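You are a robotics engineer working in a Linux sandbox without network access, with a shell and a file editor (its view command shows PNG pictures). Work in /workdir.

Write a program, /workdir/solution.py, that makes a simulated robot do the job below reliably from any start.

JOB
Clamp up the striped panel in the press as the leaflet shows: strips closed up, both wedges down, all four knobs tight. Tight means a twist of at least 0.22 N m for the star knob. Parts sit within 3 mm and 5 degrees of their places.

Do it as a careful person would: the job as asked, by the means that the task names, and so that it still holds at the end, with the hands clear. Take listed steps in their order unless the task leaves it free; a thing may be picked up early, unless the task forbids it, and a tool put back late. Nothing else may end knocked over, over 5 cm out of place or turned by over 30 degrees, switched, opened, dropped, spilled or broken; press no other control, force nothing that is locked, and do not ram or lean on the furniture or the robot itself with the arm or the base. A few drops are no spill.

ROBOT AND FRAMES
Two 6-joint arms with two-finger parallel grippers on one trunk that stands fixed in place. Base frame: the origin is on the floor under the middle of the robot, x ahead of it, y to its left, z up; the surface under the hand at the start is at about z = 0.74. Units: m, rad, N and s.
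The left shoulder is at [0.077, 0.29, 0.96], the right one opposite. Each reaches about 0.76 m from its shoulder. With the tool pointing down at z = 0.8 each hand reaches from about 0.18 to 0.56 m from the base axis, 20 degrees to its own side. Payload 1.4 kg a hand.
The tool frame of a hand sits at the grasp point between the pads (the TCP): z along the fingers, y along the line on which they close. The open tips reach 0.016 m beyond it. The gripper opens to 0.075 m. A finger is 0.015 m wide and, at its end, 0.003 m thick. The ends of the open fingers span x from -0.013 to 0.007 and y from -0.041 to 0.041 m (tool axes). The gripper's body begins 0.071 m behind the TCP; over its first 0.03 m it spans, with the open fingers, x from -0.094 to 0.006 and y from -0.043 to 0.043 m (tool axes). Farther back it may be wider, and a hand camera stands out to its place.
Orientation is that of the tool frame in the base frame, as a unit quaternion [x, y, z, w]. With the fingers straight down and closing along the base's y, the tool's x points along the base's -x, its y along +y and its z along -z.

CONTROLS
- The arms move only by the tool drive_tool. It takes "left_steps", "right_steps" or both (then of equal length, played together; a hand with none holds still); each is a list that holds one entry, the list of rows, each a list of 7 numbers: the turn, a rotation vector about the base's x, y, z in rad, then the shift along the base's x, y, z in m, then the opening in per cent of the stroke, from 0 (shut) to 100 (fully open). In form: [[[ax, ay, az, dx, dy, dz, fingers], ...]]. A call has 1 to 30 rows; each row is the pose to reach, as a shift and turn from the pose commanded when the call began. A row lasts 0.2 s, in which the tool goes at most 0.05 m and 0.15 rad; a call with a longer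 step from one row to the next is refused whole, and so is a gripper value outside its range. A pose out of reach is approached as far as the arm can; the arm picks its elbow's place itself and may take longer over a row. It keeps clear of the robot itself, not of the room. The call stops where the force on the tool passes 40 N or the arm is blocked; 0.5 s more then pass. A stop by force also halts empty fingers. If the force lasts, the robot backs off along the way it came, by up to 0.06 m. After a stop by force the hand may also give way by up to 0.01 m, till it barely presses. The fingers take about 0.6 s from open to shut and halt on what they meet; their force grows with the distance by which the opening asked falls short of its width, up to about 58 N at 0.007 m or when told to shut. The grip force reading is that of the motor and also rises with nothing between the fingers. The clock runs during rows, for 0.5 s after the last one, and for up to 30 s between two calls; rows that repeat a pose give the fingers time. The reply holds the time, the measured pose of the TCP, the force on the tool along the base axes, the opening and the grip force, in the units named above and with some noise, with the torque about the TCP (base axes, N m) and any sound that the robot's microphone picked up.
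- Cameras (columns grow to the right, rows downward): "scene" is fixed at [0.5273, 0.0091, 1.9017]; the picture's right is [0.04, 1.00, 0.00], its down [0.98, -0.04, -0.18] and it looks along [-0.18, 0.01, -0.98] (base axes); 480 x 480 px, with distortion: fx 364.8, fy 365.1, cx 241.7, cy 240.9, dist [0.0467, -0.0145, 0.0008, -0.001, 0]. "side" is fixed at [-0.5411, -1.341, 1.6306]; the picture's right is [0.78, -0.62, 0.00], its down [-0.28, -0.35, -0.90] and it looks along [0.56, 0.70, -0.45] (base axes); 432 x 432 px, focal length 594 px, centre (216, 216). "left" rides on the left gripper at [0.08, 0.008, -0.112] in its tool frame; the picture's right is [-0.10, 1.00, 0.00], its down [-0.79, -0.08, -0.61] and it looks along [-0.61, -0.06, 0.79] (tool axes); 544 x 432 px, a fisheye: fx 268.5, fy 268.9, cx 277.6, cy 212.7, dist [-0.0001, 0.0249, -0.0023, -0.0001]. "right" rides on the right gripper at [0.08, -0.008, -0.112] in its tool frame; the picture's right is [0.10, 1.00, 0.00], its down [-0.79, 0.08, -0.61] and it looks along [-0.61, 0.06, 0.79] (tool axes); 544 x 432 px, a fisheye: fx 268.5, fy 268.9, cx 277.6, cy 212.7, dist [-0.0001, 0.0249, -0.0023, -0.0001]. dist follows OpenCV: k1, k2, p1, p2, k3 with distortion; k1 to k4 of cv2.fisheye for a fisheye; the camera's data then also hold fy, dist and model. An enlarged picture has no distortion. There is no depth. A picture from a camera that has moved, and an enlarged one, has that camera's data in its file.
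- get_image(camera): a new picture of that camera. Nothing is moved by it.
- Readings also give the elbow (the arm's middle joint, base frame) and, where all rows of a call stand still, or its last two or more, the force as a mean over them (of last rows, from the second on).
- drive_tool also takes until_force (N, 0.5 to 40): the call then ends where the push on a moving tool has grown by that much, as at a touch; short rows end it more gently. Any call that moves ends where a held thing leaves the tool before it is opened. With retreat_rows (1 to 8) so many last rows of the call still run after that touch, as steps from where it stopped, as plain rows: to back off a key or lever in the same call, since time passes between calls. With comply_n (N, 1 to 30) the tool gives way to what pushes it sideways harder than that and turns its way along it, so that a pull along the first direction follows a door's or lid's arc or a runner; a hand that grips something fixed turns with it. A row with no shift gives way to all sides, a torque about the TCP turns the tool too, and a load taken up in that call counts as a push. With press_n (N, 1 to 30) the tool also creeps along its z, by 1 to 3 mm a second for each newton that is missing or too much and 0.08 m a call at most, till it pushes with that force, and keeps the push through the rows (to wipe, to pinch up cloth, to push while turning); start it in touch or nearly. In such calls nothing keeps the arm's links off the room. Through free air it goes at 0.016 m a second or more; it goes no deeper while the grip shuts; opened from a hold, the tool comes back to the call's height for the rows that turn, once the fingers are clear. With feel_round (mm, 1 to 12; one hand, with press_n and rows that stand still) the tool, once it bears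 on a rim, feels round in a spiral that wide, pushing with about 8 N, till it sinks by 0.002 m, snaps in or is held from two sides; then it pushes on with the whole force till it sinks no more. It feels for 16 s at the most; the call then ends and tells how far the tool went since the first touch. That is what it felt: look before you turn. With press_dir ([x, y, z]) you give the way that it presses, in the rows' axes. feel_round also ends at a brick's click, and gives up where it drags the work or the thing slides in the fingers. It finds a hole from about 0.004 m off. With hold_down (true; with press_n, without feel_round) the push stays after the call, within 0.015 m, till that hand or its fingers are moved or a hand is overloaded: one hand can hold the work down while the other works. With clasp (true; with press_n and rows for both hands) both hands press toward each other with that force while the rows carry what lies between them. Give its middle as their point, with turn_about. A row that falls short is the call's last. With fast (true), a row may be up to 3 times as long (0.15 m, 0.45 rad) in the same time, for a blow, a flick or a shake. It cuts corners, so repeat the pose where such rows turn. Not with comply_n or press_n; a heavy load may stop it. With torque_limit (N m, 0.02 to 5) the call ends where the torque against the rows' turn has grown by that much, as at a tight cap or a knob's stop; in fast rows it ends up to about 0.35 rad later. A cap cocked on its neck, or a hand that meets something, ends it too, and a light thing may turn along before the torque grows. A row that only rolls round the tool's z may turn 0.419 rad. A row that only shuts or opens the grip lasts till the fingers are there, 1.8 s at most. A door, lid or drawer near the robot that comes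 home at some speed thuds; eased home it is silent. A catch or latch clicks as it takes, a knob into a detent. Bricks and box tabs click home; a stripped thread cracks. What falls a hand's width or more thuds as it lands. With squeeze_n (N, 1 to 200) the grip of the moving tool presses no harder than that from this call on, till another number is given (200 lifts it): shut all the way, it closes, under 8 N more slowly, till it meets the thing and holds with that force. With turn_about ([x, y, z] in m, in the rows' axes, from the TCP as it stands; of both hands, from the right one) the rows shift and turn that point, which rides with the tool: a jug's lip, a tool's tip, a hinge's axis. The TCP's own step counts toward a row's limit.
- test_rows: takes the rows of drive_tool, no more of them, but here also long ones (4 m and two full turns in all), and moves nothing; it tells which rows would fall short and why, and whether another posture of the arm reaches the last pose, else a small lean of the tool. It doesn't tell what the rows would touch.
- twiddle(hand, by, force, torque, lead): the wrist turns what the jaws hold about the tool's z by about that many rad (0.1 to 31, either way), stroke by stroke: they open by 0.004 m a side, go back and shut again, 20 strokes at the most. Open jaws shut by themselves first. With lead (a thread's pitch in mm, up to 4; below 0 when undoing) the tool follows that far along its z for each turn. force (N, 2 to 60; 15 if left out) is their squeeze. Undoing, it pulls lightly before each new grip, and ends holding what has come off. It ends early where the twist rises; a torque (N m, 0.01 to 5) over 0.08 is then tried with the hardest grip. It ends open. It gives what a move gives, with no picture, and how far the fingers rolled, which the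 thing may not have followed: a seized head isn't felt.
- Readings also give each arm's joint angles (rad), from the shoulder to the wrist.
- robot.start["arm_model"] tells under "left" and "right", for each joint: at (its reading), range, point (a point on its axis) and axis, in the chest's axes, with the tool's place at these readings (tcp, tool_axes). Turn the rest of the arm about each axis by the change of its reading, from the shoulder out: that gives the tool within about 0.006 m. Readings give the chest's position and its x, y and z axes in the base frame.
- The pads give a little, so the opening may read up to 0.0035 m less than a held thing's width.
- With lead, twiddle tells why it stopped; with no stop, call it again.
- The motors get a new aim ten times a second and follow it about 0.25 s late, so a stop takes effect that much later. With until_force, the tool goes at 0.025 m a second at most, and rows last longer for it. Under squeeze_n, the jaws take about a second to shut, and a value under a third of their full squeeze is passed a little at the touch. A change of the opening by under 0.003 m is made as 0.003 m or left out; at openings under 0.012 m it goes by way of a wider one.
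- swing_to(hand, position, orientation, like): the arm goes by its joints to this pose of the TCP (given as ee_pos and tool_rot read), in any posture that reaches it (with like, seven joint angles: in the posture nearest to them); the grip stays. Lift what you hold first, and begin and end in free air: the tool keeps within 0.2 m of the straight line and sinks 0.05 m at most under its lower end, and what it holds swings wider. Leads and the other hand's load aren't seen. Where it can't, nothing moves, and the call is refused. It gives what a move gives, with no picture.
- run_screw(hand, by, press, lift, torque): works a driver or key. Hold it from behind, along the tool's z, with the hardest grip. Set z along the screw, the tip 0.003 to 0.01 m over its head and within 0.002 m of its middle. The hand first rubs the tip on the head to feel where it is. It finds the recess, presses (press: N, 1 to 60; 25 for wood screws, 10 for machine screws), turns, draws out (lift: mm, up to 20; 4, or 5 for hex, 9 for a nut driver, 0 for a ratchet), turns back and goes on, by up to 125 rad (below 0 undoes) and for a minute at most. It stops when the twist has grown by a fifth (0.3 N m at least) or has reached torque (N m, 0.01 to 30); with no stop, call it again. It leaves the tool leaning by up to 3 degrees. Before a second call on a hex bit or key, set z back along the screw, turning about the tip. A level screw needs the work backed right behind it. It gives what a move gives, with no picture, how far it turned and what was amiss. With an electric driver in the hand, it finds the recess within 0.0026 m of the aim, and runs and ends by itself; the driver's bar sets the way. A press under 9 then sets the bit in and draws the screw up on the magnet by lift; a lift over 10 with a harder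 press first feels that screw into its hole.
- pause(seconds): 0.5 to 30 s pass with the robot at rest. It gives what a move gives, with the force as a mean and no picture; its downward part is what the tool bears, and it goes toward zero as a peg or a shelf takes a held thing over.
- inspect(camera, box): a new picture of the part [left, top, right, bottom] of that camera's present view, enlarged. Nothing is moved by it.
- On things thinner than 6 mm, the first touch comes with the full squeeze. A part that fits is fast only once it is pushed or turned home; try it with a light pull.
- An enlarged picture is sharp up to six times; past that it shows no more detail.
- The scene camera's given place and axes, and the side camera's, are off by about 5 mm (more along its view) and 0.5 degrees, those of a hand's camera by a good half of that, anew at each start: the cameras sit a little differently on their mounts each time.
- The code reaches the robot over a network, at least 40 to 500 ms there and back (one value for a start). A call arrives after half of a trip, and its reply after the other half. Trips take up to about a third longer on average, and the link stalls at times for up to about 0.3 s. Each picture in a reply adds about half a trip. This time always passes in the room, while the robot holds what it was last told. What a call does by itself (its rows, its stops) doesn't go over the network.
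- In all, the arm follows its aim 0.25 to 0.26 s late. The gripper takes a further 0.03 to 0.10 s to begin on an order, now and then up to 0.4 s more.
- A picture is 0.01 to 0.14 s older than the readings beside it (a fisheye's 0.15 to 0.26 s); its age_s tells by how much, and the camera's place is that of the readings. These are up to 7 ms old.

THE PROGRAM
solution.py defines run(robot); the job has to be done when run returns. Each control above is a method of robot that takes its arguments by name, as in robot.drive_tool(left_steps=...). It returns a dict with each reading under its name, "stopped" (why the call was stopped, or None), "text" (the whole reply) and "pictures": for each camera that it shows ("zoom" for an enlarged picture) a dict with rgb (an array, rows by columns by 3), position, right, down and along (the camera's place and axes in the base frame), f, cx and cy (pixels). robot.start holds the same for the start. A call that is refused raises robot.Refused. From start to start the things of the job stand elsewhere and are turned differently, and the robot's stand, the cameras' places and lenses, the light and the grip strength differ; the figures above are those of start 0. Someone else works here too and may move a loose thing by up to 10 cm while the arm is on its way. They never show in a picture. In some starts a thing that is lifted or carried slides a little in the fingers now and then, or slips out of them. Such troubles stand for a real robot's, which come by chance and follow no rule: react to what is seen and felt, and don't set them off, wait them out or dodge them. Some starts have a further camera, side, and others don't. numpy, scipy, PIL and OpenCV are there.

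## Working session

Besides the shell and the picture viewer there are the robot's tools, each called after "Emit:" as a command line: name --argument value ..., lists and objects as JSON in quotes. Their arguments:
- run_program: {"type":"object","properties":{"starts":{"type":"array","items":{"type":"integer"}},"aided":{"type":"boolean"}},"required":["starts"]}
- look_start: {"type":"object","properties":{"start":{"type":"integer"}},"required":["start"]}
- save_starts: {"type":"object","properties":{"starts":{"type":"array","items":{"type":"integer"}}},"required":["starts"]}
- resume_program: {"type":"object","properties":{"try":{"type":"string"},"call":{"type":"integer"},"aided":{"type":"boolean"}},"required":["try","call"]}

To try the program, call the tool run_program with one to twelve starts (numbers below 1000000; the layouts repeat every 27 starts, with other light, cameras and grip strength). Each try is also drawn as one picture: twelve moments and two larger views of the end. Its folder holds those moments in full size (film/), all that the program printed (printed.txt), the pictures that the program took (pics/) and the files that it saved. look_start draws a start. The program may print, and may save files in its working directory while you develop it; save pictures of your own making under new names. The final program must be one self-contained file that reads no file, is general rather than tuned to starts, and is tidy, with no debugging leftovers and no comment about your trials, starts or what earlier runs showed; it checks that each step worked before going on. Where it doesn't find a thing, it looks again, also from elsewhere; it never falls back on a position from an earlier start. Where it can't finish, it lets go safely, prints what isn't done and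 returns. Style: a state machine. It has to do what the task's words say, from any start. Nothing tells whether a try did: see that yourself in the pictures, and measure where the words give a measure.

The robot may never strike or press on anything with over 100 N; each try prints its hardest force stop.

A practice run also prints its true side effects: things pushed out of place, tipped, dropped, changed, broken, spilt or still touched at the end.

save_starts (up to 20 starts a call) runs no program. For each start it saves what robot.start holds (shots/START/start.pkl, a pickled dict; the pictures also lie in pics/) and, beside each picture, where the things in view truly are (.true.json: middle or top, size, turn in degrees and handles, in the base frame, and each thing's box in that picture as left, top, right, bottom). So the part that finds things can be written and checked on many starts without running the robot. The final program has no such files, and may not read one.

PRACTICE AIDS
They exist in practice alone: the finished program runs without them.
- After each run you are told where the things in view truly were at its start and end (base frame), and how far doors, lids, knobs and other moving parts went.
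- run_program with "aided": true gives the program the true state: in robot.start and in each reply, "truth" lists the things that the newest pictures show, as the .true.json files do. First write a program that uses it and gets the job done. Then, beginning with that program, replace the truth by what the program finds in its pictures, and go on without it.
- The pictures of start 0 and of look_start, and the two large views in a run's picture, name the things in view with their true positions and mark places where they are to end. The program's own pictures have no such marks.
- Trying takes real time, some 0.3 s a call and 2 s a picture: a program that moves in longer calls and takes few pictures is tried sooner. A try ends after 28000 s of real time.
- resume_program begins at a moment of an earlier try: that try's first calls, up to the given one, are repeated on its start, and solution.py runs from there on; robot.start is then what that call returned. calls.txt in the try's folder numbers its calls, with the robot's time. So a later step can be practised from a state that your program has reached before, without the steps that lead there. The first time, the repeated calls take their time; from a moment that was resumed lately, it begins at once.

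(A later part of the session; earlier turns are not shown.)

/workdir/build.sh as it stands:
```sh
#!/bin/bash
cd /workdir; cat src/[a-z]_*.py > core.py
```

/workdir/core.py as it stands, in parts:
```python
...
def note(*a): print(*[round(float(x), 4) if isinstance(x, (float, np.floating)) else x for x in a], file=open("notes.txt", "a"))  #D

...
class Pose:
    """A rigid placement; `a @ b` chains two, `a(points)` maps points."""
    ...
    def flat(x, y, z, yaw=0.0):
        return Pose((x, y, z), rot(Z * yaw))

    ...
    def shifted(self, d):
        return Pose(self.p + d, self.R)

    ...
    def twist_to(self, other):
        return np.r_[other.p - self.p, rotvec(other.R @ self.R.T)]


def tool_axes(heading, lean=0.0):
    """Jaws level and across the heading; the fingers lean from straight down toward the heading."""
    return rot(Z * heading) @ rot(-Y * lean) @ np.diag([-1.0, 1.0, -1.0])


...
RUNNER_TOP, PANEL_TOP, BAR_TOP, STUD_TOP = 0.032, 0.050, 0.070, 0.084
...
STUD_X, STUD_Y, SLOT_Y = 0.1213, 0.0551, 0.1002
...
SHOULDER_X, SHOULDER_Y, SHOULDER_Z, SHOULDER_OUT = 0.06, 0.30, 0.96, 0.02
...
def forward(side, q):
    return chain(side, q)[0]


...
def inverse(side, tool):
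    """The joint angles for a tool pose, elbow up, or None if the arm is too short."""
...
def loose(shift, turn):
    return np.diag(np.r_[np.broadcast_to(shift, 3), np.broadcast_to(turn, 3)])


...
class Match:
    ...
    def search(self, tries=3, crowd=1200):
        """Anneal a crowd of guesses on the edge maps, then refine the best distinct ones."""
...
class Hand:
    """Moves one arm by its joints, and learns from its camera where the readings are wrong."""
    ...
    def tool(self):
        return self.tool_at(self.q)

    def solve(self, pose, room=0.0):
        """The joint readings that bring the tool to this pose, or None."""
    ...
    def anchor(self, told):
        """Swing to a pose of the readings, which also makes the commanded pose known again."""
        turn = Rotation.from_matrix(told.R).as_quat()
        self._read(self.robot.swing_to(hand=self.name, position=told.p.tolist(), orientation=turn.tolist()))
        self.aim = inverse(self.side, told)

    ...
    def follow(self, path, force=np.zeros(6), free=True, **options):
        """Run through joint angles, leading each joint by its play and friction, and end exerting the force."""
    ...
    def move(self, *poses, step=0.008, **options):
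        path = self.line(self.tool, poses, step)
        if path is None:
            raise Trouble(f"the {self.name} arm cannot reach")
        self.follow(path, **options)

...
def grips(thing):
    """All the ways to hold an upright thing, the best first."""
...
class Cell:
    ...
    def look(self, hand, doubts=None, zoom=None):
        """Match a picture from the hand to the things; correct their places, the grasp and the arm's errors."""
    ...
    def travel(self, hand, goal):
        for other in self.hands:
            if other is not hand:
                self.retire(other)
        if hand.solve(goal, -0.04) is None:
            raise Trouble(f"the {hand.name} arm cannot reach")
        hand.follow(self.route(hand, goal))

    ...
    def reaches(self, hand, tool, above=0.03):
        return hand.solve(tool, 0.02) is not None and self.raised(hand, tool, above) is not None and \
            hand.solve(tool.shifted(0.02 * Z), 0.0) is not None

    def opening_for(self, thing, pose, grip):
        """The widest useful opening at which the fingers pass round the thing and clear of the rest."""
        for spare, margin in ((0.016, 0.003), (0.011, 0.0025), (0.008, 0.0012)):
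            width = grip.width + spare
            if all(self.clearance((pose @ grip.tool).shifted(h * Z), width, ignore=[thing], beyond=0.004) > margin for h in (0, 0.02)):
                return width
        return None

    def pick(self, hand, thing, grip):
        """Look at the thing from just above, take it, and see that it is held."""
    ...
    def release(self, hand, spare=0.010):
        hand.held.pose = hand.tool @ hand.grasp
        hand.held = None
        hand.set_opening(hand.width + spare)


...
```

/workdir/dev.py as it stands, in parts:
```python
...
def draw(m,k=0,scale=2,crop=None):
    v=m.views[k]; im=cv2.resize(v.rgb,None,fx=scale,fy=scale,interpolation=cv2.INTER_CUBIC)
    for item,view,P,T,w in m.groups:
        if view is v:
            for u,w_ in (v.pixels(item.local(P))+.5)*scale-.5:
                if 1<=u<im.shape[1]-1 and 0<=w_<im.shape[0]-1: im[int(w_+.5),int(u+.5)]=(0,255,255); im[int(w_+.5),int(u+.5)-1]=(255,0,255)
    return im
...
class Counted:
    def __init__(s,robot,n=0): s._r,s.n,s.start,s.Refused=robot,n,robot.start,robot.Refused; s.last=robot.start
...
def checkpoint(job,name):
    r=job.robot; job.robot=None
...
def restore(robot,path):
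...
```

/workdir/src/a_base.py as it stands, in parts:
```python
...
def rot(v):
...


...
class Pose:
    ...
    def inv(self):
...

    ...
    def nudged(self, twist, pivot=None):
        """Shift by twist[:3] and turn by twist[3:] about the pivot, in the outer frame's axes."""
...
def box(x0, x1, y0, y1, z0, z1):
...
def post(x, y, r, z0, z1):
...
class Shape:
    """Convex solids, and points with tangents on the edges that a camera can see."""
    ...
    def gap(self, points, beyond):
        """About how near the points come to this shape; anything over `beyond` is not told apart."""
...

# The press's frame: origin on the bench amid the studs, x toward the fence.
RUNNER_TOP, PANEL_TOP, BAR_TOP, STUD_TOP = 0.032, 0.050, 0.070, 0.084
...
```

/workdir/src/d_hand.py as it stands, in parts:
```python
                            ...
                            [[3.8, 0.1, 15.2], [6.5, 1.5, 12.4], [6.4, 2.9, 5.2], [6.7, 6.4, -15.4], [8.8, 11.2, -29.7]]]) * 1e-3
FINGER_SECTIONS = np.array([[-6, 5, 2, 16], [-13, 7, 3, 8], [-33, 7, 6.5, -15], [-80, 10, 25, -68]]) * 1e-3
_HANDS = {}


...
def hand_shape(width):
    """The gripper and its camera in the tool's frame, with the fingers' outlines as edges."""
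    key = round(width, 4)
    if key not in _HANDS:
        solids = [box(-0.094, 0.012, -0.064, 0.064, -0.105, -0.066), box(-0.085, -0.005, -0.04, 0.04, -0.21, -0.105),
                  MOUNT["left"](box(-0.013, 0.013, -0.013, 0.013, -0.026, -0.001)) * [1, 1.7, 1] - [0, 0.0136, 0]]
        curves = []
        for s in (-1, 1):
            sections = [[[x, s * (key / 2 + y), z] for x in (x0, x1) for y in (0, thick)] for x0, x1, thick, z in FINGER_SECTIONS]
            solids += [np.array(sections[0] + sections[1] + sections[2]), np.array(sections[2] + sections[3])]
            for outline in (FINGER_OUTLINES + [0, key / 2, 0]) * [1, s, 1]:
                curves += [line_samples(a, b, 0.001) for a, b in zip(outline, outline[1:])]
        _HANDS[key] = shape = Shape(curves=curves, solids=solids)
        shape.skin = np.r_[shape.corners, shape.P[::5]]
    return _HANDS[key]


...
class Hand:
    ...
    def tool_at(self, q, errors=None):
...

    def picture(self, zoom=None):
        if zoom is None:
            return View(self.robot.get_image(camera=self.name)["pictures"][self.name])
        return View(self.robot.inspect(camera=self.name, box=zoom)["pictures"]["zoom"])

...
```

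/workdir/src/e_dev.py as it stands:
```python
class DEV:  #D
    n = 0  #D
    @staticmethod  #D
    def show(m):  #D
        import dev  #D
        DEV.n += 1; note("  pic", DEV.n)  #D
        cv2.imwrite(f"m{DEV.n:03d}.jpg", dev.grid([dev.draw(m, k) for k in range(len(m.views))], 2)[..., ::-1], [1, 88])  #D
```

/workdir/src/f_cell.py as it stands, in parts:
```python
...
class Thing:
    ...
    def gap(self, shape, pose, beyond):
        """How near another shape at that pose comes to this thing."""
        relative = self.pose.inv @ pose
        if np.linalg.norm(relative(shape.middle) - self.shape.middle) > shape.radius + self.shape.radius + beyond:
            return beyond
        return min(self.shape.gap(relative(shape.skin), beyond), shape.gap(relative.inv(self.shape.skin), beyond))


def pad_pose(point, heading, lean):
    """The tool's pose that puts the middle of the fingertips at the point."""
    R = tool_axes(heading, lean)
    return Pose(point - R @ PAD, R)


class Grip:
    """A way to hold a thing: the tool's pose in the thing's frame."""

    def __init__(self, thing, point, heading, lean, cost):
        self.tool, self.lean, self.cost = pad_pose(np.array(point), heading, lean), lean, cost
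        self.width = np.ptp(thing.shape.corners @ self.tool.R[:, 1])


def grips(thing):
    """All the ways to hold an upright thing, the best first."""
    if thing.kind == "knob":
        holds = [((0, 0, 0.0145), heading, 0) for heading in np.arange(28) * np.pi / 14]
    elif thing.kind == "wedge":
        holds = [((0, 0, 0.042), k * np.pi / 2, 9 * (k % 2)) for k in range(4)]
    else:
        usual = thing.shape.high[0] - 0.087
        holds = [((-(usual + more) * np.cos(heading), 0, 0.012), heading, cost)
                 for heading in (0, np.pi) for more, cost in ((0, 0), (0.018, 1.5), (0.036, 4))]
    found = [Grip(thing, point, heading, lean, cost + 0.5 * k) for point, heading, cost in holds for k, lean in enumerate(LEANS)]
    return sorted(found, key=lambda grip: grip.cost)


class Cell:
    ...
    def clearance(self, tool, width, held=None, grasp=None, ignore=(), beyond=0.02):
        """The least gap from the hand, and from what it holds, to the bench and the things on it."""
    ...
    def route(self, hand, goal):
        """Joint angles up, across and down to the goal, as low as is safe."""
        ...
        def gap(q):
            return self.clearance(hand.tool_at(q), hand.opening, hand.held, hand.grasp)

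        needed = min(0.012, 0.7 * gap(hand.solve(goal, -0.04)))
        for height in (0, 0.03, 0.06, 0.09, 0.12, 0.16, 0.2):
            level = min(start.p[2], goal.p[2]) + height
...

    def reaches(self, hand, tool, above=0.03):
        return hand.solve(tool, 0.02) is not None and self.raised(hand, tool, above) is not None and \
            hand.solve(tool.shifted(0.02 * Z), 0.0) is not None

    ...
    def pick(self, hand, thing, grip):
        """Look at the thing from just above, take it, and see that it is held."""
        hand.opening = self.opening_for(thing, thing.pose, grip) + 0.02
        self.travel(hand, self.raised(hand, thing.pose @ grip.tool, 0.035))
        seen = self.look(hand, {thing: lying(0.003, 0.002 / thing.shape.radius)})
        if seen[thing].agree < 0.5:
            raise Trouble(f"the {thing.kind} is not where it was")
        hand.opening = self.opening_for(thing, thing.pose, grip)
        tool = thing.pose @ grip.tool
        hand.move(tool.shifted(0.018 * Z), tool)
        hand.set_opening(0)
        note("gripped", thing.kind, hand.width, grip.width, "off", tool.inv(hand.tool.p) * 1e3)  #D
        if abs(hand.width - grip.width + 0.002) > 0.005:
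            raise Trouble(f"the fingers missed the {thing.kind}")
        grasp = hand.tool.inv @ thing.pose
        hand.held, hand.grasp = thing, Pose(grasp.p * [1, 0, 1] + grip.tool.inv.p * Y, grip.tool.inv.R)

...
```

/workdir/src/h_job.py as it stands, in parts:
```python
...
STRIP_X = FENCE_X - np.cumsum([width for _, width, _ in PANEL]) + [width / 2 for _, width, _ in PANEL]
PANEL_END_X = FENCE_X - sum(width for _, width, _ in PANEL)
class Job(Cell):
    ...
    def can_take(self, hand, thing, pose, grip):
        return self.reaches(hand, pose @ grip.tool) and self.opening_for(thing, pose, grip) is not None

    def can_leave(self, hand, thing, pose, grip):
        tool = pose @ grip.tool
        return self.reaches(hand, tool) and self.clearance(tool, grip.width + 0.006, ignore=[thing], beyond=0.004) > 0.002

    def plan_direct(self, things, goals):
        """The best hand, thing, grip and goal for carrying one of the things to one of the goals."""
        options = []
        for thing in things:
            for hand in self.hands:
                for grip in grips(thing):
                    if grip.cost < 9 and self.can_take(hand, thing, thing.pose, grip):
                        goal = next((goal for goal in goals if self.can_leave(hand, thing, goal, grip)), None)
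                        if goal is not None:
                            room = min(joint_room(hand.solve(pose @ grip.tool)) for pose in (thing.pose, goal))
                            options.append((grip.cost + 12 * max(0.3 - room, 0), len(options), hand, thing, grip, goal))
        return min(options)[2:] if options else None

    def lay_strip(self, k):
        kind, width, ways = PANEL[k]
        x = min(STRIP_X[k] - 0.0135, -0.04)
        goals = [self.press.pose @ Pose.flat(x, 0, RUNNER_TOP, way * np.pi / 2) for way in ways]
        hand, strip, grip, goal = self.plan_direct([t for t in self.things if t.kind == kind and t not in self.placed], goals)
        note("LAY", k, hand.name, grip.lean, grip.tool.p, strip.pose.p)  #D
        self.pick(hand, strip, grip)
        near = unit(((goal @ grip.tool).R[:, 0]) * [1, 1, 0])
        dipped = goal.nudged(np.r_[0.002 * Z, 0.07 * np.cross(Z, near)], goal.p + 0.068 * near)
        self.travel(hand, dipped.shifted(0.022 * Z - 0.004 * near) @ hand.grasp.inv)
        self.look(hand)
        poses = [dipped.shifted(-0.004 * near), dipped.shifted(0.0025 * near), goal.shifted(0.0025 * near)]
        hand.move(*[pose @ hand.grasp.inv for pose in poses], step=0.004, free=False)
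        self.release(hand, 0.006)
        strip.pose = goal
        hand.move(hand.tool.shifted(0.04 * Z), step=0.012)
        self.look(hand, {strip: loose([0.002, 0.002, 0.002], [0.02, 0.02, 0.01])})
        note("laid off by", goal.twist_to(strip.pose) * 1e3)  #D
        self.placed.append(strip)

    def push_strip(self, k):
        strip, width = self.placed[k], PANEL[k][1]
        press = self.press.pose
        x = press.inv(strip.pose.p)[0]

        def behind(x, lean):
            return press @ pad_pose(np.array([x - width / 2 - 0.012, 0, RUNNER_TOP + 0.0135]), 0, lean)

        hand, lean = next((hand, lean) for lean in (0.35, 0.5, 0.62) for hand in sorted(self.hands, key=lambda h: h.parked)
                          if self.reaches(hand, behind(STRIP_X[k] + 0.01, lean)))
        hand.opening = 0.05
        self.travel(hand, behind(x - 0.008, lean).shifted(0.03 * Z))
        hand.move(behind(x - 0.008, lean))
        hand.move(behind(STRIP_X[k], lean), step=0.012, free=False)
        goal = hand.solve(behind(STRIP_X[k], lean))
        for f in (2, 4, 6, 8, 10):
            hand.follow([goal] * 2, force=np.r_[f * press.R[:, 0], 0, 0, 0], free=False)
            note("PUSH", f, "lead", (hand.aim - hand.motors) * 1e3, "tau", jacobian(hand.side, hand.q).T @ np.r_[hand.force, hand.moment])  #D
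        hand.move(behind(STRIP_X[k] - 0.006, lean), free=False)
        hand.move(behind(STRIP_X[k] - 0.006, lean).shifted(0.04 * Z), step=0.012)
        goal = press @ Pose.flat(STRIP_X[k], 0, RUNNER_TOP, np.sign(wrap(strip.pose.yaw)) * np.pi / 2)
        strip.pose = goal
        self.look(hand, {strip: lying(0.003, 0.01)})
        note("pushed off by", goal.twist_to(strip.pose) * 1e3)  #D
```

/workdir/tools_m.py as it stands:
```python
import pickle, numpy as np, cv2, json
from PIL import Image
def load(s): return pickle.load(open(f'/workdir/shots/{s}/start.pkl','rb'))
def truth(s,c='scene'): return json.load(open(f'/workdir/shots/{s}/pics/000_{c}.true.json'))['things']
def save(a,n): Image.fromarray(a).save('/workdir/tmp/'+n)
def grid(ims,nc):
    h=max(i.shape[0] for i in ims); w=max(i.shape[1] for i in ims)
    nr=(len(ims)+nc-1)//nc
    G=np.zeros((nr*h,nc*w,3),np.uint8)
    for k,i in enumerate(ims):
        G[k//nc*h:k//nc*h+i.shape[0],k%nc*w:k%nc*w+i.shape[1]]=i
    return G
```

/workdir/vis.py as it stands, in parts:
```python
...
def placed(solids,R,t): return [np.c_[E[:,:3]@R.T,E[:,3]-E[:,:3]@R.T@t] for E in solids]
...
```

```bash
cd /workdir; python3 - <<'E'
s=open('dev.py').read()
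s=s.replace("im[int(w_+.5),int(u+.5)]=(0,255,255); im[int(w_+.5),int(u+.5)-1]=(255,0,255)","im[max(int(w_+.5)-1,0):int(w_+.5)+1,int(u+.5)-1:int(u+.5)+1]=(0,255,255) if not item.rides else (255,0,255)")
open('dev.py','w').write(s)
s=open('src/e_dev.py').read()
s=s.replace("for k in range(len(m.views))], 2)","for k in range(len(m.views))], len(m.views))")
open('src/e_dev.py','w').write(s)
s=open('src/h_job.py').read()
a=s.index("        for f in (2, 4, 6, 8, 10):"); b=s.index("        hand.move(behind(STRIP_X[k] - 0.006, lean), free=False)")
s=s[:a]+"        hand.follow([goal] * 4, force=np.r_[8 * press.R[:, 0], 0, 0, 0], free=False)\n"+s[b:]
s+='''
    def set_wedge(self, side):
        press = self.press.pose
        goal = press @ Pose.flat(PANEL_END_X - 0.0135, side * SLOT_Y, 0.016)
        hand, wedge, grip, goal = self.plan_direct([t for t in self.things if t.kind == "wedge" and t not in self.placed], [goal])
        note("WEDGE", side, hand.name, grip.lean, grip.tool.p, wedge.pose.p)  #D
        self.pick(hand, wedge, grip)
        self.travel(hand, goal @ Pose((-0.0025, 0, 0.046)) @ hand.grasp.inv)
        self.look(hand, zoom=[190, 100, 370, 280])
        hand.move(*[goal @ Pose(p) @ hand.grasp.inv for p in ((-0.0025, 0, 0.028), (-0.0005, 0, 0.008), (0, 0, 0))], step=0.004, free=False)
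        q = hand.solve(goal @ hand.grasp.inv)
        for f in (5, 10, 20):
            hand.follow([q] * 4, force=np.r_[-f * Z, 0, 0, 0], free=False)
        hand.follow([hand.q] * 2, free=False)
        self.release(hand, 0.008)
        hand.move(hand.tool.shifted(0.03 * Z), step=0.012)
        self.look(hand, {wedge: loose([0.002, 0.002, 0.003], [0.02, 0.02, 0.02])}, zoom=[190, 100, 370, 280])
        note("wedge off by", goal.twist_to(wedge.pose) * 1e3)  #D
        self.placed.append(wedge)

    def set_bar(self, side):
        press = self.press.pose
        goals = [press @ Pose.flat(0, side * STUD_Y, PANEL_TOP, yaw) for yaw in (0, np.pi)]
        hand, bar, grip, goal = self.plan_direct([t for t in self.things if t.kind == "bar" and t not in self.placed], goals)
        note("BAR", side, hand.name, grip.lean, grip.tool.p, bar.pose.p)  #D
        self.pick(hand, bar, grip)
        self.travel(hand, goal.shifted(0.046 * Z) @ hand.grasp.inv)
        self.look(hand, zoom=[190, 0, 370, 180])
        hand.move(goal.shifted(0.024 * Z) @ hand.grasp.inv, step=0.004, free=False)
        self.look(hand, zoom=[190, 0, 370, 180])
        note("bar at", goal.twist_to(hand.tool @ hand.grasp) * 1e3)  #D
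        hand.move(goal @ hand.grasp.inv, step=0.004, free=False)
        self.release(hand, 0.008)
        hand.move(hand.tool.shifted(0.04 * Z), step=0.012)
        self.look(hand, {bar: loose([0.002, 0.002, 0.003], [0.02, 0.02, 0.01])})
        note("bar off by", goal.twist_to(bar.pose) * 1e3)  #D
        self.placed.append(bar)
'''
open('src/h_job.py','w').write(s)
E
./build.sh; grep CHECK runs/009_start2/notes.txt
cat > solution.py <<'E'
import sys; sys.path.insert(0,'/workdir')
from dev import *
def run(robot):
    job=restore(robot,'009_start2/ck_s2.pkl')
    for k in range(3,7):
        job.lay_strip(k); job.push_strip(k); checkpoint(job,f's{k}')
    for s in (-1,1): job.set_wedge(s); checkpoint(job,f'w{s}')
    for s in (-1,1): job.set_bar(s); checkpoint(job,f'b{s}')
E
```

```text
CHECKPOINT cal call 19 clock 34.0
CHECKPOINT s0 call 42 clock 75.2
CHECKPOINT s1 call 64 clock 115.0
CHECKPOINT s2 call 87 clock 155.6
```

Emit:
resume_program --try "009_start2" --call 87 --aided true

```text
start 2: the program crashed; ended at 224 s after 36 calls; force stops 0; side effects: none; picture: runs/010_start2/film.png
truly, at the start (base frame, m): wide ash strip middle [0.427, 0.334, 0.749], turned -7.0 degrees; narrow walnut strip middle [0.217, 0.394, 0.749], turned 92.0 degrees; narrow ash strip middle [0.351, -0.216, 0.749], turned 5.0 degrees; wide walnut strip middle [0.46, -0.285, 0.749], turned 1.0 degrees; narrow ash strip middle [0.378, 0.246, 0.749], turned -4.0 degrees; narrow walnut strip middle [0.475, 0.172, 0.749], turned -6.0 degrees; wide ash strip middle [0.468, 0.44, 0.749], turned 178.0 degrees; press wedge middle [0.556, -0.213, 0.763], turned 5.0 degrees; oak clamping bar middle [0.357, -0.341, 0.75], turned -93.0 degrees; press wedge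 middle [0.613, -0.387, 0.763], turned -123.0 degrees; oak clamping bar middle [0.385, -0.394, 0.75], turned -90.0 degrees; star knob middle [0.402, -0.547, 0.751], turned -29.0 degrees; star knob middle [0.367, -0.466, 0.751], turned 111.0 degrees; star knob middle [0.265, -0.526, 0.751], turned -79.0 degrees; star knob middle [0.607, -0.455, 0.751], turned 117.0 degrees
truly, at the end (base frame, m): wide ash strip middle [0.505, -0.02, 0.781], turned -90.0 degrees; narrow walnut strip middle [0.217, 0.394, 0.749], turned 92.0 degrees; narrow ash strip middle [0.454, -0.021, 0.781], turned 90.0 degrees; wide walnut strip middle [0.427, -0.019, 0.781], turned 90.0 degrees; narrow ash strip middle [0.4, -0.019, 0.781], turned -90.0 degrees; narrow walnut strip middle [0.477, -0.021, 0.781], turned -90.0 degrees; wide ash strip middle [0.468, 0.44, 0.749], turned 178.0 degrees; press wedge middle [0.556, -0.213, 0.763], turned 5.0 degrees; oak clamping bar middle [0.357, -0.341, 0.75], turned -93.0 degrees; press wedge middle [0.613, -0.387, 0.763], turned -123.0 degrees; oak clamping bar middle [0.385, -0.394, 0.75], turned -90.0 degrees; star knob middle [0.402, -0.547, 0.751], turned -29.0 degrees; star knob middle [0.367, -0.466, 0.751], turned 111.0 degrees; star knob middle [0.265, -0.526, 0.751], turned -79.0 degrees; star knob middle [0.607, -0.455, 0.751], turned 117.0 degrees; model divider middle [0.295, -0.623, 0.8], turned -90.0 degrees
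Traceback (most recent call last):
  File "solution.py", line 6, in run
    job.lay_strip(k); job.push_strip(k); checkpoint(job,f's{k}')
    ~~~~~~~~~~~~~^^^
  File "/workdir/core.py", line 983, in lay_strip
    hand, strip, grip, goal = self.plan_direct([t for t in self.things if t.kind == kind and t not in self.placed], goals)
    ^^^^^^^^^^^^^^^^^^^^^^^
TypeError: cannot unpack non-iterable NoneType object
```

```bash
cd /workdir; cat > tmp/c1.py <<'E'
import sys; sys.path.insert(0,'/workdir')
from dev import *
job,n,_=pickle.load(open('runs/010_start2/ck_s4.pkl','rb'))
t=[t for t in job.things if t.kind=='narrow walnut' and t not in job.placed][0]; h=job.hands[0]
for g in grips(t):
    if abs(abs(g.tool.p[0])-.033)<.012 or g.cost>3.9 and g.lean in(.15,):
        q=h.solve(t.pose@g.tool,-9); print(g.cost,g.lean,g.tool.p,np.round(q,2) if q is not None else None,job.reaches(h,t.pose@g.tool),job.opening_for(t,t.pose,g))
st=load(2); print({k:[j['range'] for j in v['joints']] if isinstance(v,dict) and 'joints' in v else None for k,v in st['arm_model'].items()})
E
python3 tmp/c1.py
```

```text
0.0 0.15 [-0.03  0.    0.02] [-0.49  0.08  2.78  0.19  1.7   1.14] True 0.044
0.0 0.15 [ 0.03 -0.    0.02] [-0.63  0.16  2.68  0.36  1.44 -2.14] False 0.044000000000000025
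0.5 0.3 [-0.04  0.    0.02] [-0.34  0.04  2.83  0.16  1.85  1.29] True 0.039
0.5 0.3 [ 0.04 -0.    0.02] [-0.74  0.23  2.58  0.5   1.34 -2.27] False 0.03900000000000003
1.0 0.0 [-0.03  0.    0.02] [-0.62  0.16  2.72  0.24  1.57  1.02] True 0.044
1.0 0.0 [0.03 0.   0.02] [-0.51  0.13  2.76  0.23  1.57 -2.01] False 0.044000000000000025
1.5 0.45 [-0.04  0.    0.02] [-0.18  0.05  2.84  0.16  2.01  1.45] True 0.039
1.5 0.45 [ 0.04 -0.    0.02] [-0.84  0.33  2.47  0.65  1.26 -2.39] False 0.03900000000000003
2.0 -0.15 [-0.03  0.    0.02] [-0.73  0.27  2.63  0.31  1.45  0.91] True 0.044
2.0 -0.15 [0.03 0.   0.02] [-0.37  0.14  2.82  0.11  1.71 -1.87] True 0.044000000000000025
2.5 0.6 [-0.04  0.    0.02] [-0.01  0.11  2.83  0.2   2.16  1.64] True 0.039
2.5 0.6 [ 0.04 -0.    0.02] [-0.91  0.45  2.35  0.8   1.2  -2.5 ] False 0.03900000000000003
3.0 0.72 [-0.04  0.    0.02] [0.12 0.2  2.8  0.26 2.27 1.81] True 0.039
3.0 0.72 [ 0.04 -0.    0.02] [-0.96  0.55  2.25  0.93  1.16 -2.59] False 0.03900000000000003
3.5 -0.3 [-0.03  0.    0.02] [-0.81  0.39  2.54  0.4   1.36  0.81] True 0.039
3.5 -0.3 [0.03 0.   0.02] [-0.22  0.21  2.86 -0.    1.86 -1.73] True 0.03900000000000003
4.0 0.84 [-0.04  0.    0.02] [0.23 0.31 2.74 0.36 2.36 2.  ] False 0.039
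4.0 0.15 [-0.07  0.    0.02] [-0.28  0.05  2.82  0.21  1.71  1.35] True 0.044
4.0 0.84 [ 0.04 -0.    0.02] [-1.    0.66  2.14  1.06  1.13 -2.67] False 0.03900000000000003
4.0 0.15 [ 0.07 -0.    0.02] [-0.78  0.23  2.58  0.41  1.46 -2.28] False 0.044000000000000025
4.5 0.95 [-0.04  0.    0.02] [0.33 0.44 2.68 0.47 2.42 2.18] False 0.036
4.5 0.95 [ 0.04 -0.    0.02] [-1.04  0.76  2.05  1.18  1.11 -2.74] False 0.036000000000000025
{'left': None, 'right': None}
```

```bash
cd /workdir; python3 - <<'E'
s=open('src/h_job.py').read()
s=s.replace("x = min(STRIP_X[k] - 0.0135, -0.04)","x = min(STRIP_X[k] - (0.014 if k == 6 else 0.022), -0.04)")
open('src/h_job.py','w').write(s)
E
./build.sh; grep CHECK runs/010_start2/notes.txt; sed -i "s#009_start2/ck_s2#010_start2/ck_s4#; s/range(3,7)/range(5,7)/" solution.py; tail -2 runs/010_start2/calls.txt; head -2 runs/010_start2/calls.txt
```

```text
CHECKPOINT s3 call 104 clock 188.1
CHECKPOINT s4 call 123 clock 223.3
122 223.3 s drive_tool
123 223.8 s get_image
1 1.1 s swing_to
2 2.6 s swing_to
```

Emit:
resume_program --try "010_start2" --call 123 --aided true

```text
start 2: the program crashed; ended at 228 s after 1 calls; force stops 0; side effects: none; picture: runs/011_start2/film.png
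truly, at the start (base frame, m): wide ash strip middle [0.427, 0.334, 0.749], turned -7.0 degrees; narrow walnut strip middle [0.217, 0.394, 0.749], turned 92.0 degrees; narrow ash strip middle [0.351, -0.216, 0.749], turned 5.0 degrees; wide walnut strip middle [0.46, -0.285, 0.749], turned 1.0 degrees; narrow ash strip middle [0.378, 0.246, 0.749], turned -4.0 degrees; narrow walnut strip middle [0.475, 0.172, 0.749], turned -6.0 degrees; wide ash strip middle [0.468, 0.44, 0.749], turned 178.0 degrees; press wedge middle [0.556, -0.213, 0.763], turned 5.0 degrees; oak clamping bar middle [0.357, -0.341, 0.75], turned -93.0 degrees; press wedge middle [0.613, -0.387, 0.763], turned -123.0 degrees; oak clamping bar middle [0.385, -0.394, 0.75], turned -90.0 degrees; star knob middle [0.402, -0.547, 0.751], turned -29.0 degrees; star knob middle [0.367, -0.466, 0.751], turned 111.0 degrees; star knob middle [0.265, -0.526, 0.751], turned -79.0 degrees; star knob middle [0.607, -0.455, 0.751], turned 117.0 degrees
truly, at the end (base frame, m): wide ash strip middle [0.505, -0.02, 0.781], turned -90.0 degrees; narrow walnut strip middle [0.217, 0.394, 0.749], turned 92.0 degrees; narrow ash strip middle [0.454, -0.021, 0.781], turned 90.0 degrees; wide walnut strip middle [0.427, -0.019, 0.781], turned 90.0 degrees; narrow ash strip middle [0.4, -0.019, 0.781], turned -90.0 degrees; narrow walnut strip middle [0.477, -0.021, 0.781], turned -90.0 degrees; wide ash strip middle [0.468, 0.44, 0.749], turned 178.0 degrees; press wedge middle [0.556, -0.213, 0.763], turned 5.0 degrees; oak clamping bar middle [0.357, -0.341, 0.75], turned -93.0 degrees; press wedge middle [0.613, -0.387, 0.763], turned -123.0 degrees; oak clamping bar middle [0.385, -0.394, 0.75], turned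 -90.0 degrees; star knob middle [0.402, -0.547, 0.751], turned -29.0 degrees; star knob middle [0.367, -0.466, 0.751], turned 111.0 degrees; star knob middle [0.265, -0.526, 0.751], turned -79.0 degrees; star knob middle [0.607, -0.455, 0.751], turned 117.0 degrees; model divider middle [0.295, -0.623, 0.8], turned -90.0 degrees
Traceback (most recent call last):
  File "solution.py", line 6, in run
    job.lay_strip(k); job.push_strip(k); checkpoint(job,f's{k}')
    ~~~~~~~~~~~~~^^^
  File "/workdir/core.py", line 985, in lay_strip
    self.pick(hand, strip, grip)
    ~~~~~~~~~^^^^^^^^^^^^^^^^^^^
  File "/workdir/core.py", line 914, in pick
    self.travel(hand, self.raised(hand, thing.pose @ grip.tool, 0.035))
    ~~~~~~~~~~~^^^^^^^^^^^^^^^^^^^^^^^^^^^^^^^^^^^^^^^^^^^^^^^^^^^^^^^^
  File "/workdir/core.py", line 886, in travel
    hand.follow(self.route(hand, goal))
    ~~~~~~~~~~~^^^^^^^^^^^^^^^^^^^^^^^^
  File "/workdir/core.py", line 712, in follow
    self._drive(aims, **options)
    ~~~~~~~~~~~^^^^^^^^^^^^^^^^^
  File "/workdir/core.py", line 692, in _drive
    raise Trouble(f"the {self.name} arm stopped: {reply['stopped']}")
core.Trouble: the left arm stopped: stopped in row 17 (left hand): the arm was blocked (arm near the robot's body); the commanded pose is now the measured one
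```

```bash
cd /workdir; cat > solution.py <<'E'
import sys; sys.path.insert(0,'/workdir')
from dev import *
def run(robot):
    h=Hand(robot,'left'); log=[]
    def test(poses):
        base=forward(1,h.aim); r=robot.test_rows(left_steps=[[np.roll(base.twist_to(p),3).tolist()+[100] for p in poses]]); return r
    for head,lean in ((0,0),(0,.5),(-1.57,0),(-1.57,.5),(1.0,0),(0,-.3)):
        h.anchor(Pose((.36,.3,.95),tool_axes(head,lean)))
        for y in (.45,.3,.15,0):
            for z in (.755,.80,.85,.90):
                P=[Pose((x,y,z),tool_axes(head,lean)) for x in np.arange(.36,.12,-.01)]
                r=test(P); log.append((head,lean,y,z,r['text']))
    pickle.dump(log,open('log.pkl','wb')); note({k:v for k,v in r.items()})
E
```

```text
(no output)
```

Emit:
run_program --starts '[2]' --aided true

```text
start 2: the program crashed; ended at 19 s after 86 calls; force stops 0; side effects: none; picture: runs/012_start2/film.png
truly, at the start (base frame, m): wide ash strip middle [0.427, 0.334, 0.749], turned -7.0 degrees; narrow walnut strip middle [0.217, 0.394, 0.749], turned 92.0 degrees; narrow ash strip middle [0.351, -0.216, 0.749], turned 5.0 degrees; wide walnut strip middle [0.46, -0.285, 0.749], turned 1.0 degrees; narrow ash strip middle [0.378, 0.246, 0.749], turned -4.0 degrees; narrow walnut strip middle [0.475, 0.172, 0.749], turned -6.0 degrees; wide ash strip middle [0.468, 0.44, 0.749], turned 178.0 degrees; press wedge middle [0.556, -0.213, 0.763], turned 5.0 degrees; oak clamping bar middle [0.357, -0.341, 0.75], turned -93.0 degrees; press wedge middle [0.613, -0.387, 0.763], turned -123.0 degrees; oak clamping bar middle [0.385, -0.394, 0.75], turned -90.0 degrees; star knob middle [0.402, -0.547, 0.751], turned -29.0 degrees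; star knob middle [0.367, -0.466, 0.751], turned 111.0 degrees; star knob middle [0.265, -0.526, 0.751], turned -79.0 degrees; star knob middle [0.607, -0.455, 0.751], turned 117.0 degrees
truly, at the end (base frame, m): wide ash strip middle [0.427, 0.334, 0.749], turned -7.0 degrees; narrow walnut strip middle [0.217, 0.394, 0.749], turned 92.0 degrees; narrow ash strip middle [0.351, -0.216, 0.749], turned 5.0 degrees; wide walnut strip middle [0.46, -0.285, 0.749], turned 1.0 degrees; narrow ash strip middle [0.378, 0.246, 0.749], turned -4.0 degrees; narrow walnut strip middle [0.475, 0.172, 0.749], turned -6.0 degrees; wide ash strip middle [0.468, 0.44, 0.749], turned 178.0 degrees; press wedge middle [0.556, -0.213, 0.763], turned 5.0 degrees; oak clamping bar middle [0.357, -0.341, 0.75], turned -93.0 degrees; press wedge middle [0.613, -0.387, 0.763], turned -123.0 degrees; oak clamping bar middle [0.385, -0.394, 0.75], turned -90.0 degrees; star knob middle [0.402, -0.547, 0.751], turned -29.0 degrees; star knob middle [0.367, -0.466, 0.751], turned 111.0 degrees; star knob middle [0.265, -0.526, 0.751], turned -79.0 degrees; star knob middle [0.607, -0.455, 0.751], turned 117.0 degrees
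Traceback (most recent call last):
  File "solution.py", line 8, in run
    h.anchor(Pose((.36,.3,.95),tool_axes(head,lean)))
    ~~~~~~~~^^^^^^^^^^^^^^^^^^^^^^^^^^^^^^^^^^^^^^^^^
  File "/workdir/core.py", line 674, in anchor
    self._read(self.robot.swing_to(hand=self.name, position=told.p.tolist(), orientation=turn.tolist()))
               ~~~~~~~~~~~~~~~~~~~^^^^^^^^^^^^^^^^^^^^^^^^^^^^^^^^^^^^^^^^^^^^^^^^^^^^^^^^^^^^^^^^^^^^^
Refused: it found no way there; nothing moved
```

```bash
cd /workdir; d=$(ls -d runs/*_start2 | tail -1); cut -c1-1500 $d/notes.txt; python3 - <<E
import pickle
L=pickle.load(open('$d/log.pkl','rb'))
for l in L[:3]+L[36:38]: print(l[:4],l[4][:700])
E
```

```text
cut: runs/012_start2/notes.txt: No such file or directory
Traceback (most recent call last):
  File "<stdin>", line 2, in <module>
FileNotFoundError: [Errno 2] No such file or directory: 'runs/012_start2/log.pkl'
```

```bash
cd /workdir; sed -i 's/,(0,-.3)):/):/' solution.py
```

```text
(no output)
```

Emit:
run_program --starts '[2]' --aided true

```text
start 2: the program ran to its end; ended at 19 s after 85 calls; force stops 0; side effects: none; picture: runs/013_start2/film.png
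truly, at the start (base frame, m): wide ash strip middle [0.427, 0.334, 0.749], turned -7.0 degrees; narrow walnut strip middle [0.217, 0.394, 0.749], turned 92.0 degrees; narrow ash strip middle [0.351, -0.216, 0.749], turned 5.0 degrees; wide walnut strip middle [0.46, -0.285, 0.749], turned 1.0 degrees; narrow ash strip middle [0.378, 0.246, 0.749], turned -4.0 degrees; narrow walnut strip middle [0.475, 0.172, 0.749], turned -6.0 degrees; wide ash strip middle [0.468, 0.44, 0.749], turned 178.0 degrees; press wedge middle [0.556, -0.213, 0.763], turned 5.0 degrees; oak clamping bar middle [0.357, -0.341, 0.75], turned -93.0 degrees; press wedge middle [0.613, -0.387, 0.763], turned -123.0 degrees; oak clamping bar middle [0.385, -0.394, 0.75], turned -90.0 degrees; star knob middle [0.402, -0.547, 0.751], turned -29.0 degrees; star knob middle [0.367, -0.466, 0.751], turned 111.0 degrees; star knob middle [0.265, -0.526, 0.751], turned -79.0 degrees; star knob middle [0.607, -0.455, 0.751], turned 117.0 degrees
truly, at the end (base frame, m): wide ash strip middle [0.427, 0.334, 0.749], turned -7.0 degrees; narrow walnut strip middle [0.217, 0.394, 0.749], turned 92.0 degrees; narrow ash strip middle [0.351, -0.216, 0.749], turned 5.0 degrees; wide walnut strip middle [0.46, -0.285, 0.749], turned 1.0 degrees; narrow ash strip middle [0.378, 0.246, 0.749], turned -4.0 degrees; narrow walnut strip middle [0.475, 0.172, 0.749], turned -6.0 degrees; wide ash strip middle [0.468, 0.44, 0.749], turned 178.0 degrees; press wedge middle [0.556, -0.213, 0.763], turned 5.0 degrees; oak clamping bar middle [0.357, -0.341, 0.75], turned -93.0 degrees; press wedge middle [0.613, -0.387, 0.763], turned -123.0 degrees; oak clamping bar middle [0.385, -0.394, 0.75], turned -90.0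 degrees; star knob middle [0.402, -0.547, 0.751], turned -29.0 degrees; star knob middle [0.367, -0.466, 0.751], turned 111.0 degrees; star knob middle [0.265, -0.526, 0.751], turned -79.0 degrees; star knob middle [0.607, -0.455, 0.751], turned 117.0 degrees
```

```bash
cd /workdir; d=$(ls -d runs/*_start2 | tail -1); cut -c1-900 $d/notes.txt; python3 - <<E
import pickle
L=pickle.load(open('$d/log.pkl','rb'))
for l in L[:1]+L[36:37]: print(l[:4],l[4][:900])
E
```

```text
{'stopped': None, 'text': 'left hand would fall short: row 20, 21, 22, 23, 24 (row 20: joint 6 at its end (1 is at the shoulder); short by 0.012 m and 0.0 rad; no clear posture reaches the last pose from here; it does with the tool turned by [-0.436, 0.279, 0.0] rad about the base axes)', 'left hand would fall short': 'row 20, 21, 22, 23, 24 (row 20: joint 6 at its end (1 is at the shoulder); short by 0.012 m and 0.0 rad; no clear posture reaches the last pose from here; it does with the tool turned by [-0.436, 0.279, 0.0] rad about the base axes)', 'truth': [{'name': 'wide ash strip', 'centre': [0.427, 0.334, 0.749], 'size': [0.24, 0.036, 0.018], 'yaw': -7.0, 'tilt': 0, 'foot_top_z': [0.74, 0.758]}, {'name': 'narrow walnut strip', 'centre': [0.217, 0.394, 0.749], 'size': [0.24, 0.028, 0.018], 'yaw': 92.0, 'tilt': 0, 'foot_top_z': [0.74, 0.758]}, {'name': 'narrow ash strip', 'centre': [0
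(0, 0, 0.45, 0.755) left hand would fall short: row 21, 22, 23, 24 (row 21: the arm would meet the robot's body; short by 0.011 m and 0.0 rad; no clear posture reaches the last pose from here)
(-1.57, 0, 0.3, 0.755) left hand would fall short: row 15, 16, 17, 18, 19, 20, 21, 22, 23, 24 (row 15: the arm would meet the robot's body; short by 0.009 m and 0.0 rad; no clear posture reaches the last pose from here)
```

```bash
cd /workdir; cat > tmp/c2.py <<'E'
import sys,re; sys.path.insert(0,'/workdir')
from dev import *
L=pickle.load(open('runs/013_start2/log.pkl','rb')); xs=np.arange(.36,.12,-.01)
last=None
for head,lean,y,z,t in L:
    m=re.search(r'\(row (\d+): ([^;]*); short by ([\d.]+)',t)
    if (head,lean,y)!=last: print(); print((head,lean,y),end=': '); last=(head,lean,y)
    if m:
        x=xs[int(m[1])-1]+float(m[3]); q=inverse(1,Pose((x,y,z),tool_axes(head,lean)))
        print(f"z{z}: {x:.3f} {'body' if 'body' in m[2] else m[2][:14]}"+(f" j3={q[2]:.2f}" if q is not None else ''),end=' | ')
    else: print(f'z{z}: ok',end=' | ')
st=load(2)['arm_model']['left']; print(); print(str(st)[:900])
E
python3 tmp/c2.py
```

```text
(0, 0, 0.45): z0.755: 0.171 body j3=2.59 | z0.8: 0.171 body j3=2.54 | z0.85: 0.171 body j3=2.44 | z0.9: ok | 
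(0, 0, 0.3): z0.755: 0.206 body j3=2.70 | z0.8: 0.219 body j3=2.59 | z0.85: 0.229 body j3=2.45 | z0.9: 0.214 body j3=2.36 | 
(0, 0, 0.15): z0.755: 0.171 body j3=2.59 | z0.8: 0.171 body j3=2.54 | z0.85: 0.171 body j3=2.44 | z0.9: ok | 
(0, 0, 0): z0.755: 0.171 body j3=2.05 | z0.8: 0.172 body j3=2.00 | z0.85: 0.172 body j3=1.92 | z0.9: ok | 
(0, 0.5, 0.45): z0.755: 0.208 body j3=2.81 | z0.8: 0.200 body j3=2.76 | z0.85: 0.177 body j3=2.66 | z0.9: ok | 
(0, 0.5, 0.3): z0.755: 0.312 body j3=2.76 | z0.8: 0.312 body j3=2.71 | z0.85: 0.261 body j3=2.75 | z0.9: 0.279 body j3=2.54 | 
(0, 0.5, 0.15): z0.755: 0.312 body j3=2.54 | z0.8: 0.312 body j3=2.50 | z0.85: 0.177 body j3=2.66 | z0.9: ok | 
(0, 0.5, 0): z0.755: 0.312 body j3=2.01 | z0.8: 0.312 body j3=1.98 | z0.85: 0.175 body j3=2.10 | z0.9: 0.134 body j3=1.99 | 
(-1.57, 0, 0.45): z0.755: 0.259 joint 6 at its j3=2.55 | z0.8: 0.259 joint 6 at its j3=2.50 | z0.85: 0.257 joint 6 at its j3=2.41 | z0.9: 0.257 joint 6 at its j3=2.27 | 
(-1.57, 0, 0.3): z0.755: 0.229 body j3=2.76 | z0.8: 0.229 body j3=2.69 | z0.85: 0.210 body j3=2.63 | z0.9: 0.191 body j3=2.52 | 
(-1.57, 0, 0.15): z0.755: 0.229 body j3=2.42 | z0.8: 0.229 body j3=2.37 | z0.85: 0.208 body j3=2.33 | z0.9: ok | 
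(-1.57, 0, 0): z0.755: 0.228 body j3=1.81 | z0.8: 0.227 body j3=1.78 | z0.85: 0.209 body j3=1.74 | z0.9: ok | 
(-1.57, 0.5, 0.45): z0.755: 0.442 joint 6 at its j3=1.44 | z0.8: 0.430 joint 6 at its j3=1.47 | z0.85: 0.418 joint 6 at its j3=1.45 | z0.9: 0.412 joint 6 at its j3=1.36 | 
(-1.57, 0.5, 0.3): z0.755: 0.229 body j3=2.72 | z0.8: 0.229 body j3=2.66 | z0.85: 0.210 body j3=2.61 | z0.9: 0.192 body j3=2.49 | 
(-1.57, 0.5, 0.15): z0.755: 0.229 body j3=2.74 | z0.8: 0.229 body j3=2.68 | z0.85: 0.210 body j3=2.62 | z0.9: ok | 
(-1.57, 0.5, 0): z0.755: 0.228 body j3=2.33 | z0.8: 0.227 body j3=2.29 | z0.85: 0.211 body j3=2.25 | z0.9: ok | 
(1.0, 0, 0.45): z0.755: 0.164 body j3=2.55 | z0.8: 0.137 body j3=2.55 | z0.85: 0.137 body j3=2.45 | z0.9: ok | 
(1.0, 0, 0.3): z0.755: 0.220 body j3=2.71 | z0.8: 0.220 body j3=2.65 | z0.85: 0.205 body j3=2.58 | z0.9: 0.177 body j3=2.50 | 
(1.0, 0, 0.15): z0.755: 0.219 body j3=2.60 | z0.8: 0.219 body j3=2.54 | z0.85: 0.205 body j3=2.48 | z0.9: ok | 
(1.0, 0, 0): z0.755: 0.219 body j3=2.13 | z0.8: 0.219 body j3=2.09 | z0.85: 0.205 body j3=2.04 | z0.9: 0.182 joint 6 at its j3=1.98 | 
{'at': [-0.45448, 0.09791, 0.0, 1.68965, 1.36293, 1.59366, -0.45326], 'range': [[-2.58309, 3.01942], [-1.53589, 2.05949], [0.0, 0.0], [0.03491, 3.05433], [-1.53589, 1.53589], [0.03491, 3.10669], [-2.05949, 2.05949]], 'point': [[0.06, 0.3, -0.0409], [0.078, 0.3088, 0.0], [0.078, 0.3088, 0.0], [0.1012, 0.3201, 0.2627], [0.3277, 0.4308, 0.2686], [0.3626, 0.4479, 0.1943], [0.3265, 0.4311, 0.1593]], 'axis': [[0.0, 0.0, -1.0], [-0.4391, 0.8985, 0.0], [0.0, 0.0, 0.0], [-0.4391, 0.8985, 0.0], [-0.4391, 0.8985, 0.0], [0.8984, 0.439, -0.0089], [0.018, -0.0166, 0.9997]], 'slides': [False, False, False, False, False, False, False], 'tcp': [0.2802, 0.4333, 0.0292], 'tool_axes':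 [[-0.9998, -0.0014, 0.018], [-0.0011, 0.9999, 0.0166], [-0.018, 0.0166, -0.9997]]}
```

```bash
cd /workdir; python3 - <<'E'
s=open('src/d_hand.py').read()
s=s.replace("[-80, 10, 25, -68]]","[-80, 10, 26, -68]]")
s=s.replace("box(-0.094, 0.012, -0.064, 0.064, -0.105, -0.066)","box(-0.094, 0.010, -0.045, 0.045, -0.105, -0.066)")
s=s.replace('''_HANDS = {}
''','''TRUNK = Shape([box(-0.1, 0.165, -0.42, 0.42, 0.79, 0.857)],
              solids=[post(SHOULDER_X, s * SHOULDER_Y, 0.07, 0.857, 1.0) for s in (-1, 1)], step=0.01)
_HANDS = {}
''')
s=s.replace('''    def picture(self, zoom=None):''','''    def trunk_gap(self, q, width, held=None, grasp=None):
        """How near the hand, and what it holds, come to the robot's own trunk."""
        told = forward(self.side, q)
        bodies = [(hand_shape(round(width, 3)), told)] + ([(held.shape, told @ grasp)] if held else [])
        return min(gap_between(TRUNK, shape, pose, 0.02) for shape, pose in bodies)

    def picture(self, zoom=None):''')
open('src/d_hand.py','w').write(s)
s=open('src/a_base.py').read()
s=s.replace('''# The press's frame:''','''def gap_between(shape, other, pose, beyond):
    """About how near another shape, at that pose in this one's frame, comes to it."""
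    middle = pose(other.middle)
    if np.linalg.norm(middle - np.clip(middle, shape.low, shape.high)) > other.radius + beyond:
        return beyond
    return min(shape.gap(pose(other.skin), beyond), other.gap(pose.inv(shape.skin), beyond))


# The press's frame:''')
open('src/a_base.py','w').write(s)
s=open('src/f_cell.py').read()
a=s.index("        relative = self.pose.inv @ pose"); b=s.index("def pad_pose")
s=s[:a]+"        return gap_between(self.shape, shape, self.pose.inv @ pose, beyond)\n\n\n"+s[b:]
s=s.replace('''            return self.clearance(hand.tool_at(q), hand.opening, hand.held, hand.grasp)

        needed = min(0.012, 0.7 * gap(hand.solve(goal, -0.04)))
''','''            width = hand.width if hand.held else hand.opening
            return min(self.clearance(hand.tool_at(q), width, hand.held, hand.grasp),
                       hand.trunk_gap(q, width, hand.held, hand.grasp) + 0.002)

        needed = min(0.012, 0.7 * gap(hand.solve(goal, -0.04)))
''')
a=s.index("    def reaches(self"); b=s.index("        seen = self.look(hand, {thing: lying")
s=s[:a]+'''    def reaches(self, hand, tool, width=0.05):
        """Whether the hand can come straight down to this pose."""
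        low = hand.solve(tool, 0.02)
        high = None if low is None else hand.solve(tool.shifted(0.035 * Z), 0.0)
        return high is not None and min(hand.trunk_gap(low, width), hand.trunk_gap(high, width)) > 0.002

    def opening_for(self, hand, thing, tool, width):
        """The widest useful opening at which the fingers pass round the thing and clear of the rest."""
        for spare, margin in ((0.016, 0.003), (0.011, 0.0025), (0.008, 0.0012)):
            if self.reaches(hand, tool, width + spare) and margin < min(
                    self.clearance(tool.shifted(h * Z), width + spare, ignore=[thing], beyond=0.004) for h in (0, 0.02)):
                return width + spare
        return None

    def pick(self, hand, thing, grip):
        """Look at the thing from just above, take it, and see that it is held."""
        hand.opening = self.opening_for(hand, thing, thing.pose @ grip.taking, grip.width)
        self.travel(hand, (thing.pose @ grip.taking).shifted(0.035 * Z))
'''+s[b:]
s=s.replace('''        hand.opening = self.opening_for(thing, thing.pose, grip)
        tool = thing.pose @ grip.tool
''','''        tool = thing.pose @ grip.taking
''')
s=s.replace('''    def __init__(self, thing, point, heading, lean, cost):
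        self.tool, self.lean, self.cost = pad_pose(np.array(point), heading, lean), lean, cost
        self.width = np.ptp(thing.shape.corners @ self.tool.R[:, 1])
''','''    def __init__(self, thing, point, heading, lean, cost, tilt=0.0):
        self.tool, self.lean, self.cost = pad_pose(np.array(point), heading, lean), lean, cost
        self.taking = self.tool.nudged(np.r_[0.01 * abs(tilt) * Z, tilt * rot(heading * Z)[:, 0]], np.array(point))
        self.width = np.ptp(thing.shape.corners @ self.tool.R[:, 1])
''')
s=s.replace('''    found = [Grip(thing, point, heading, lean, cost + 0.5 * k) for point, heading, cost in holds for k, lean in enumerate(LEANS)]
''','''    found = [Grip(thing, point, heading, lean, cost + 0.5 * k + 40 * abs(tilt), tilt) for point, heading, cost in holds
             for k, lean in enumerate(LEANS) for tilt in ((0, 0.14, -0.14) if thing.shape.radius > 0.1 else (0,))]
''')
open('src/f_cell.py','w').write(s)
s=open('src/h_job.py').read()
s=s.replace("return self.reaches(hand, pose @ grip.tool) and self.opening_for(thing, pose, grip) is not None","return self.opening_for(hand, thing, pose @ grip.taking, grip.width) is not None")
s=s.replace("return self.reaches(hand, tool) and self.clearance(tool, grip.width + 0.006","return self.reaches(hand, tool, grip.width + 0.008) and self.clearance(tool, grip.width + 0.006")
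s=s.replace("if grip.cost < 9 and self.can_take","if self.can_take")
open('src/h_job.py','w').write(s)
E
./build.sh
cat > solution.py <<'E'
import sys; sys.path.insert(0,'/workdir')
from dev import *
def run(robot):
    job=restore(robot,'010_start2/ck_s4.pkl')
    for k in range(5,7):
        job.lay_strip(k); job.push_strip(k); checkpoint(job,f's{k}')
    for s in (-1,1): job.set_wedge(s); checkpoint(job,f'w{s}')
    for s in (-1,1): job.set_bar(s); checkpoint(job,f'b{s}')
E
cat > tmp/c1.py <<'E'
import sys; sys.path.insert(0,'/workdir')
from dev import *
job,n,_=pickle.load(open('runs/010_start2/ck_s4.pkl','rb'))
t=time.time(); goals=[job.press.pose@Pose.flat(-.06,0,RUNNER_TOP,w*np.pi/2) for w in (1,-1)]
h,th,g,goal=job.plan_direct([t for t in job.things if t.kind=='narrow walnut' and t not in job.placed],goals); print(time.time()-t,h.name,g.lean,g.cost,g.taking.p)
h.opening=job.opening_for(h,th,th.pose@g.taking,g.width); print(h.opening,len(job.route(h,(th.pose@g.taking).shifted(.035*Z))))
E
python3 tmp/c1.py
```

```text
0.4188706874847412 left 0.15 0.0 [-0.03  0.    0.02]
0.044 17
```

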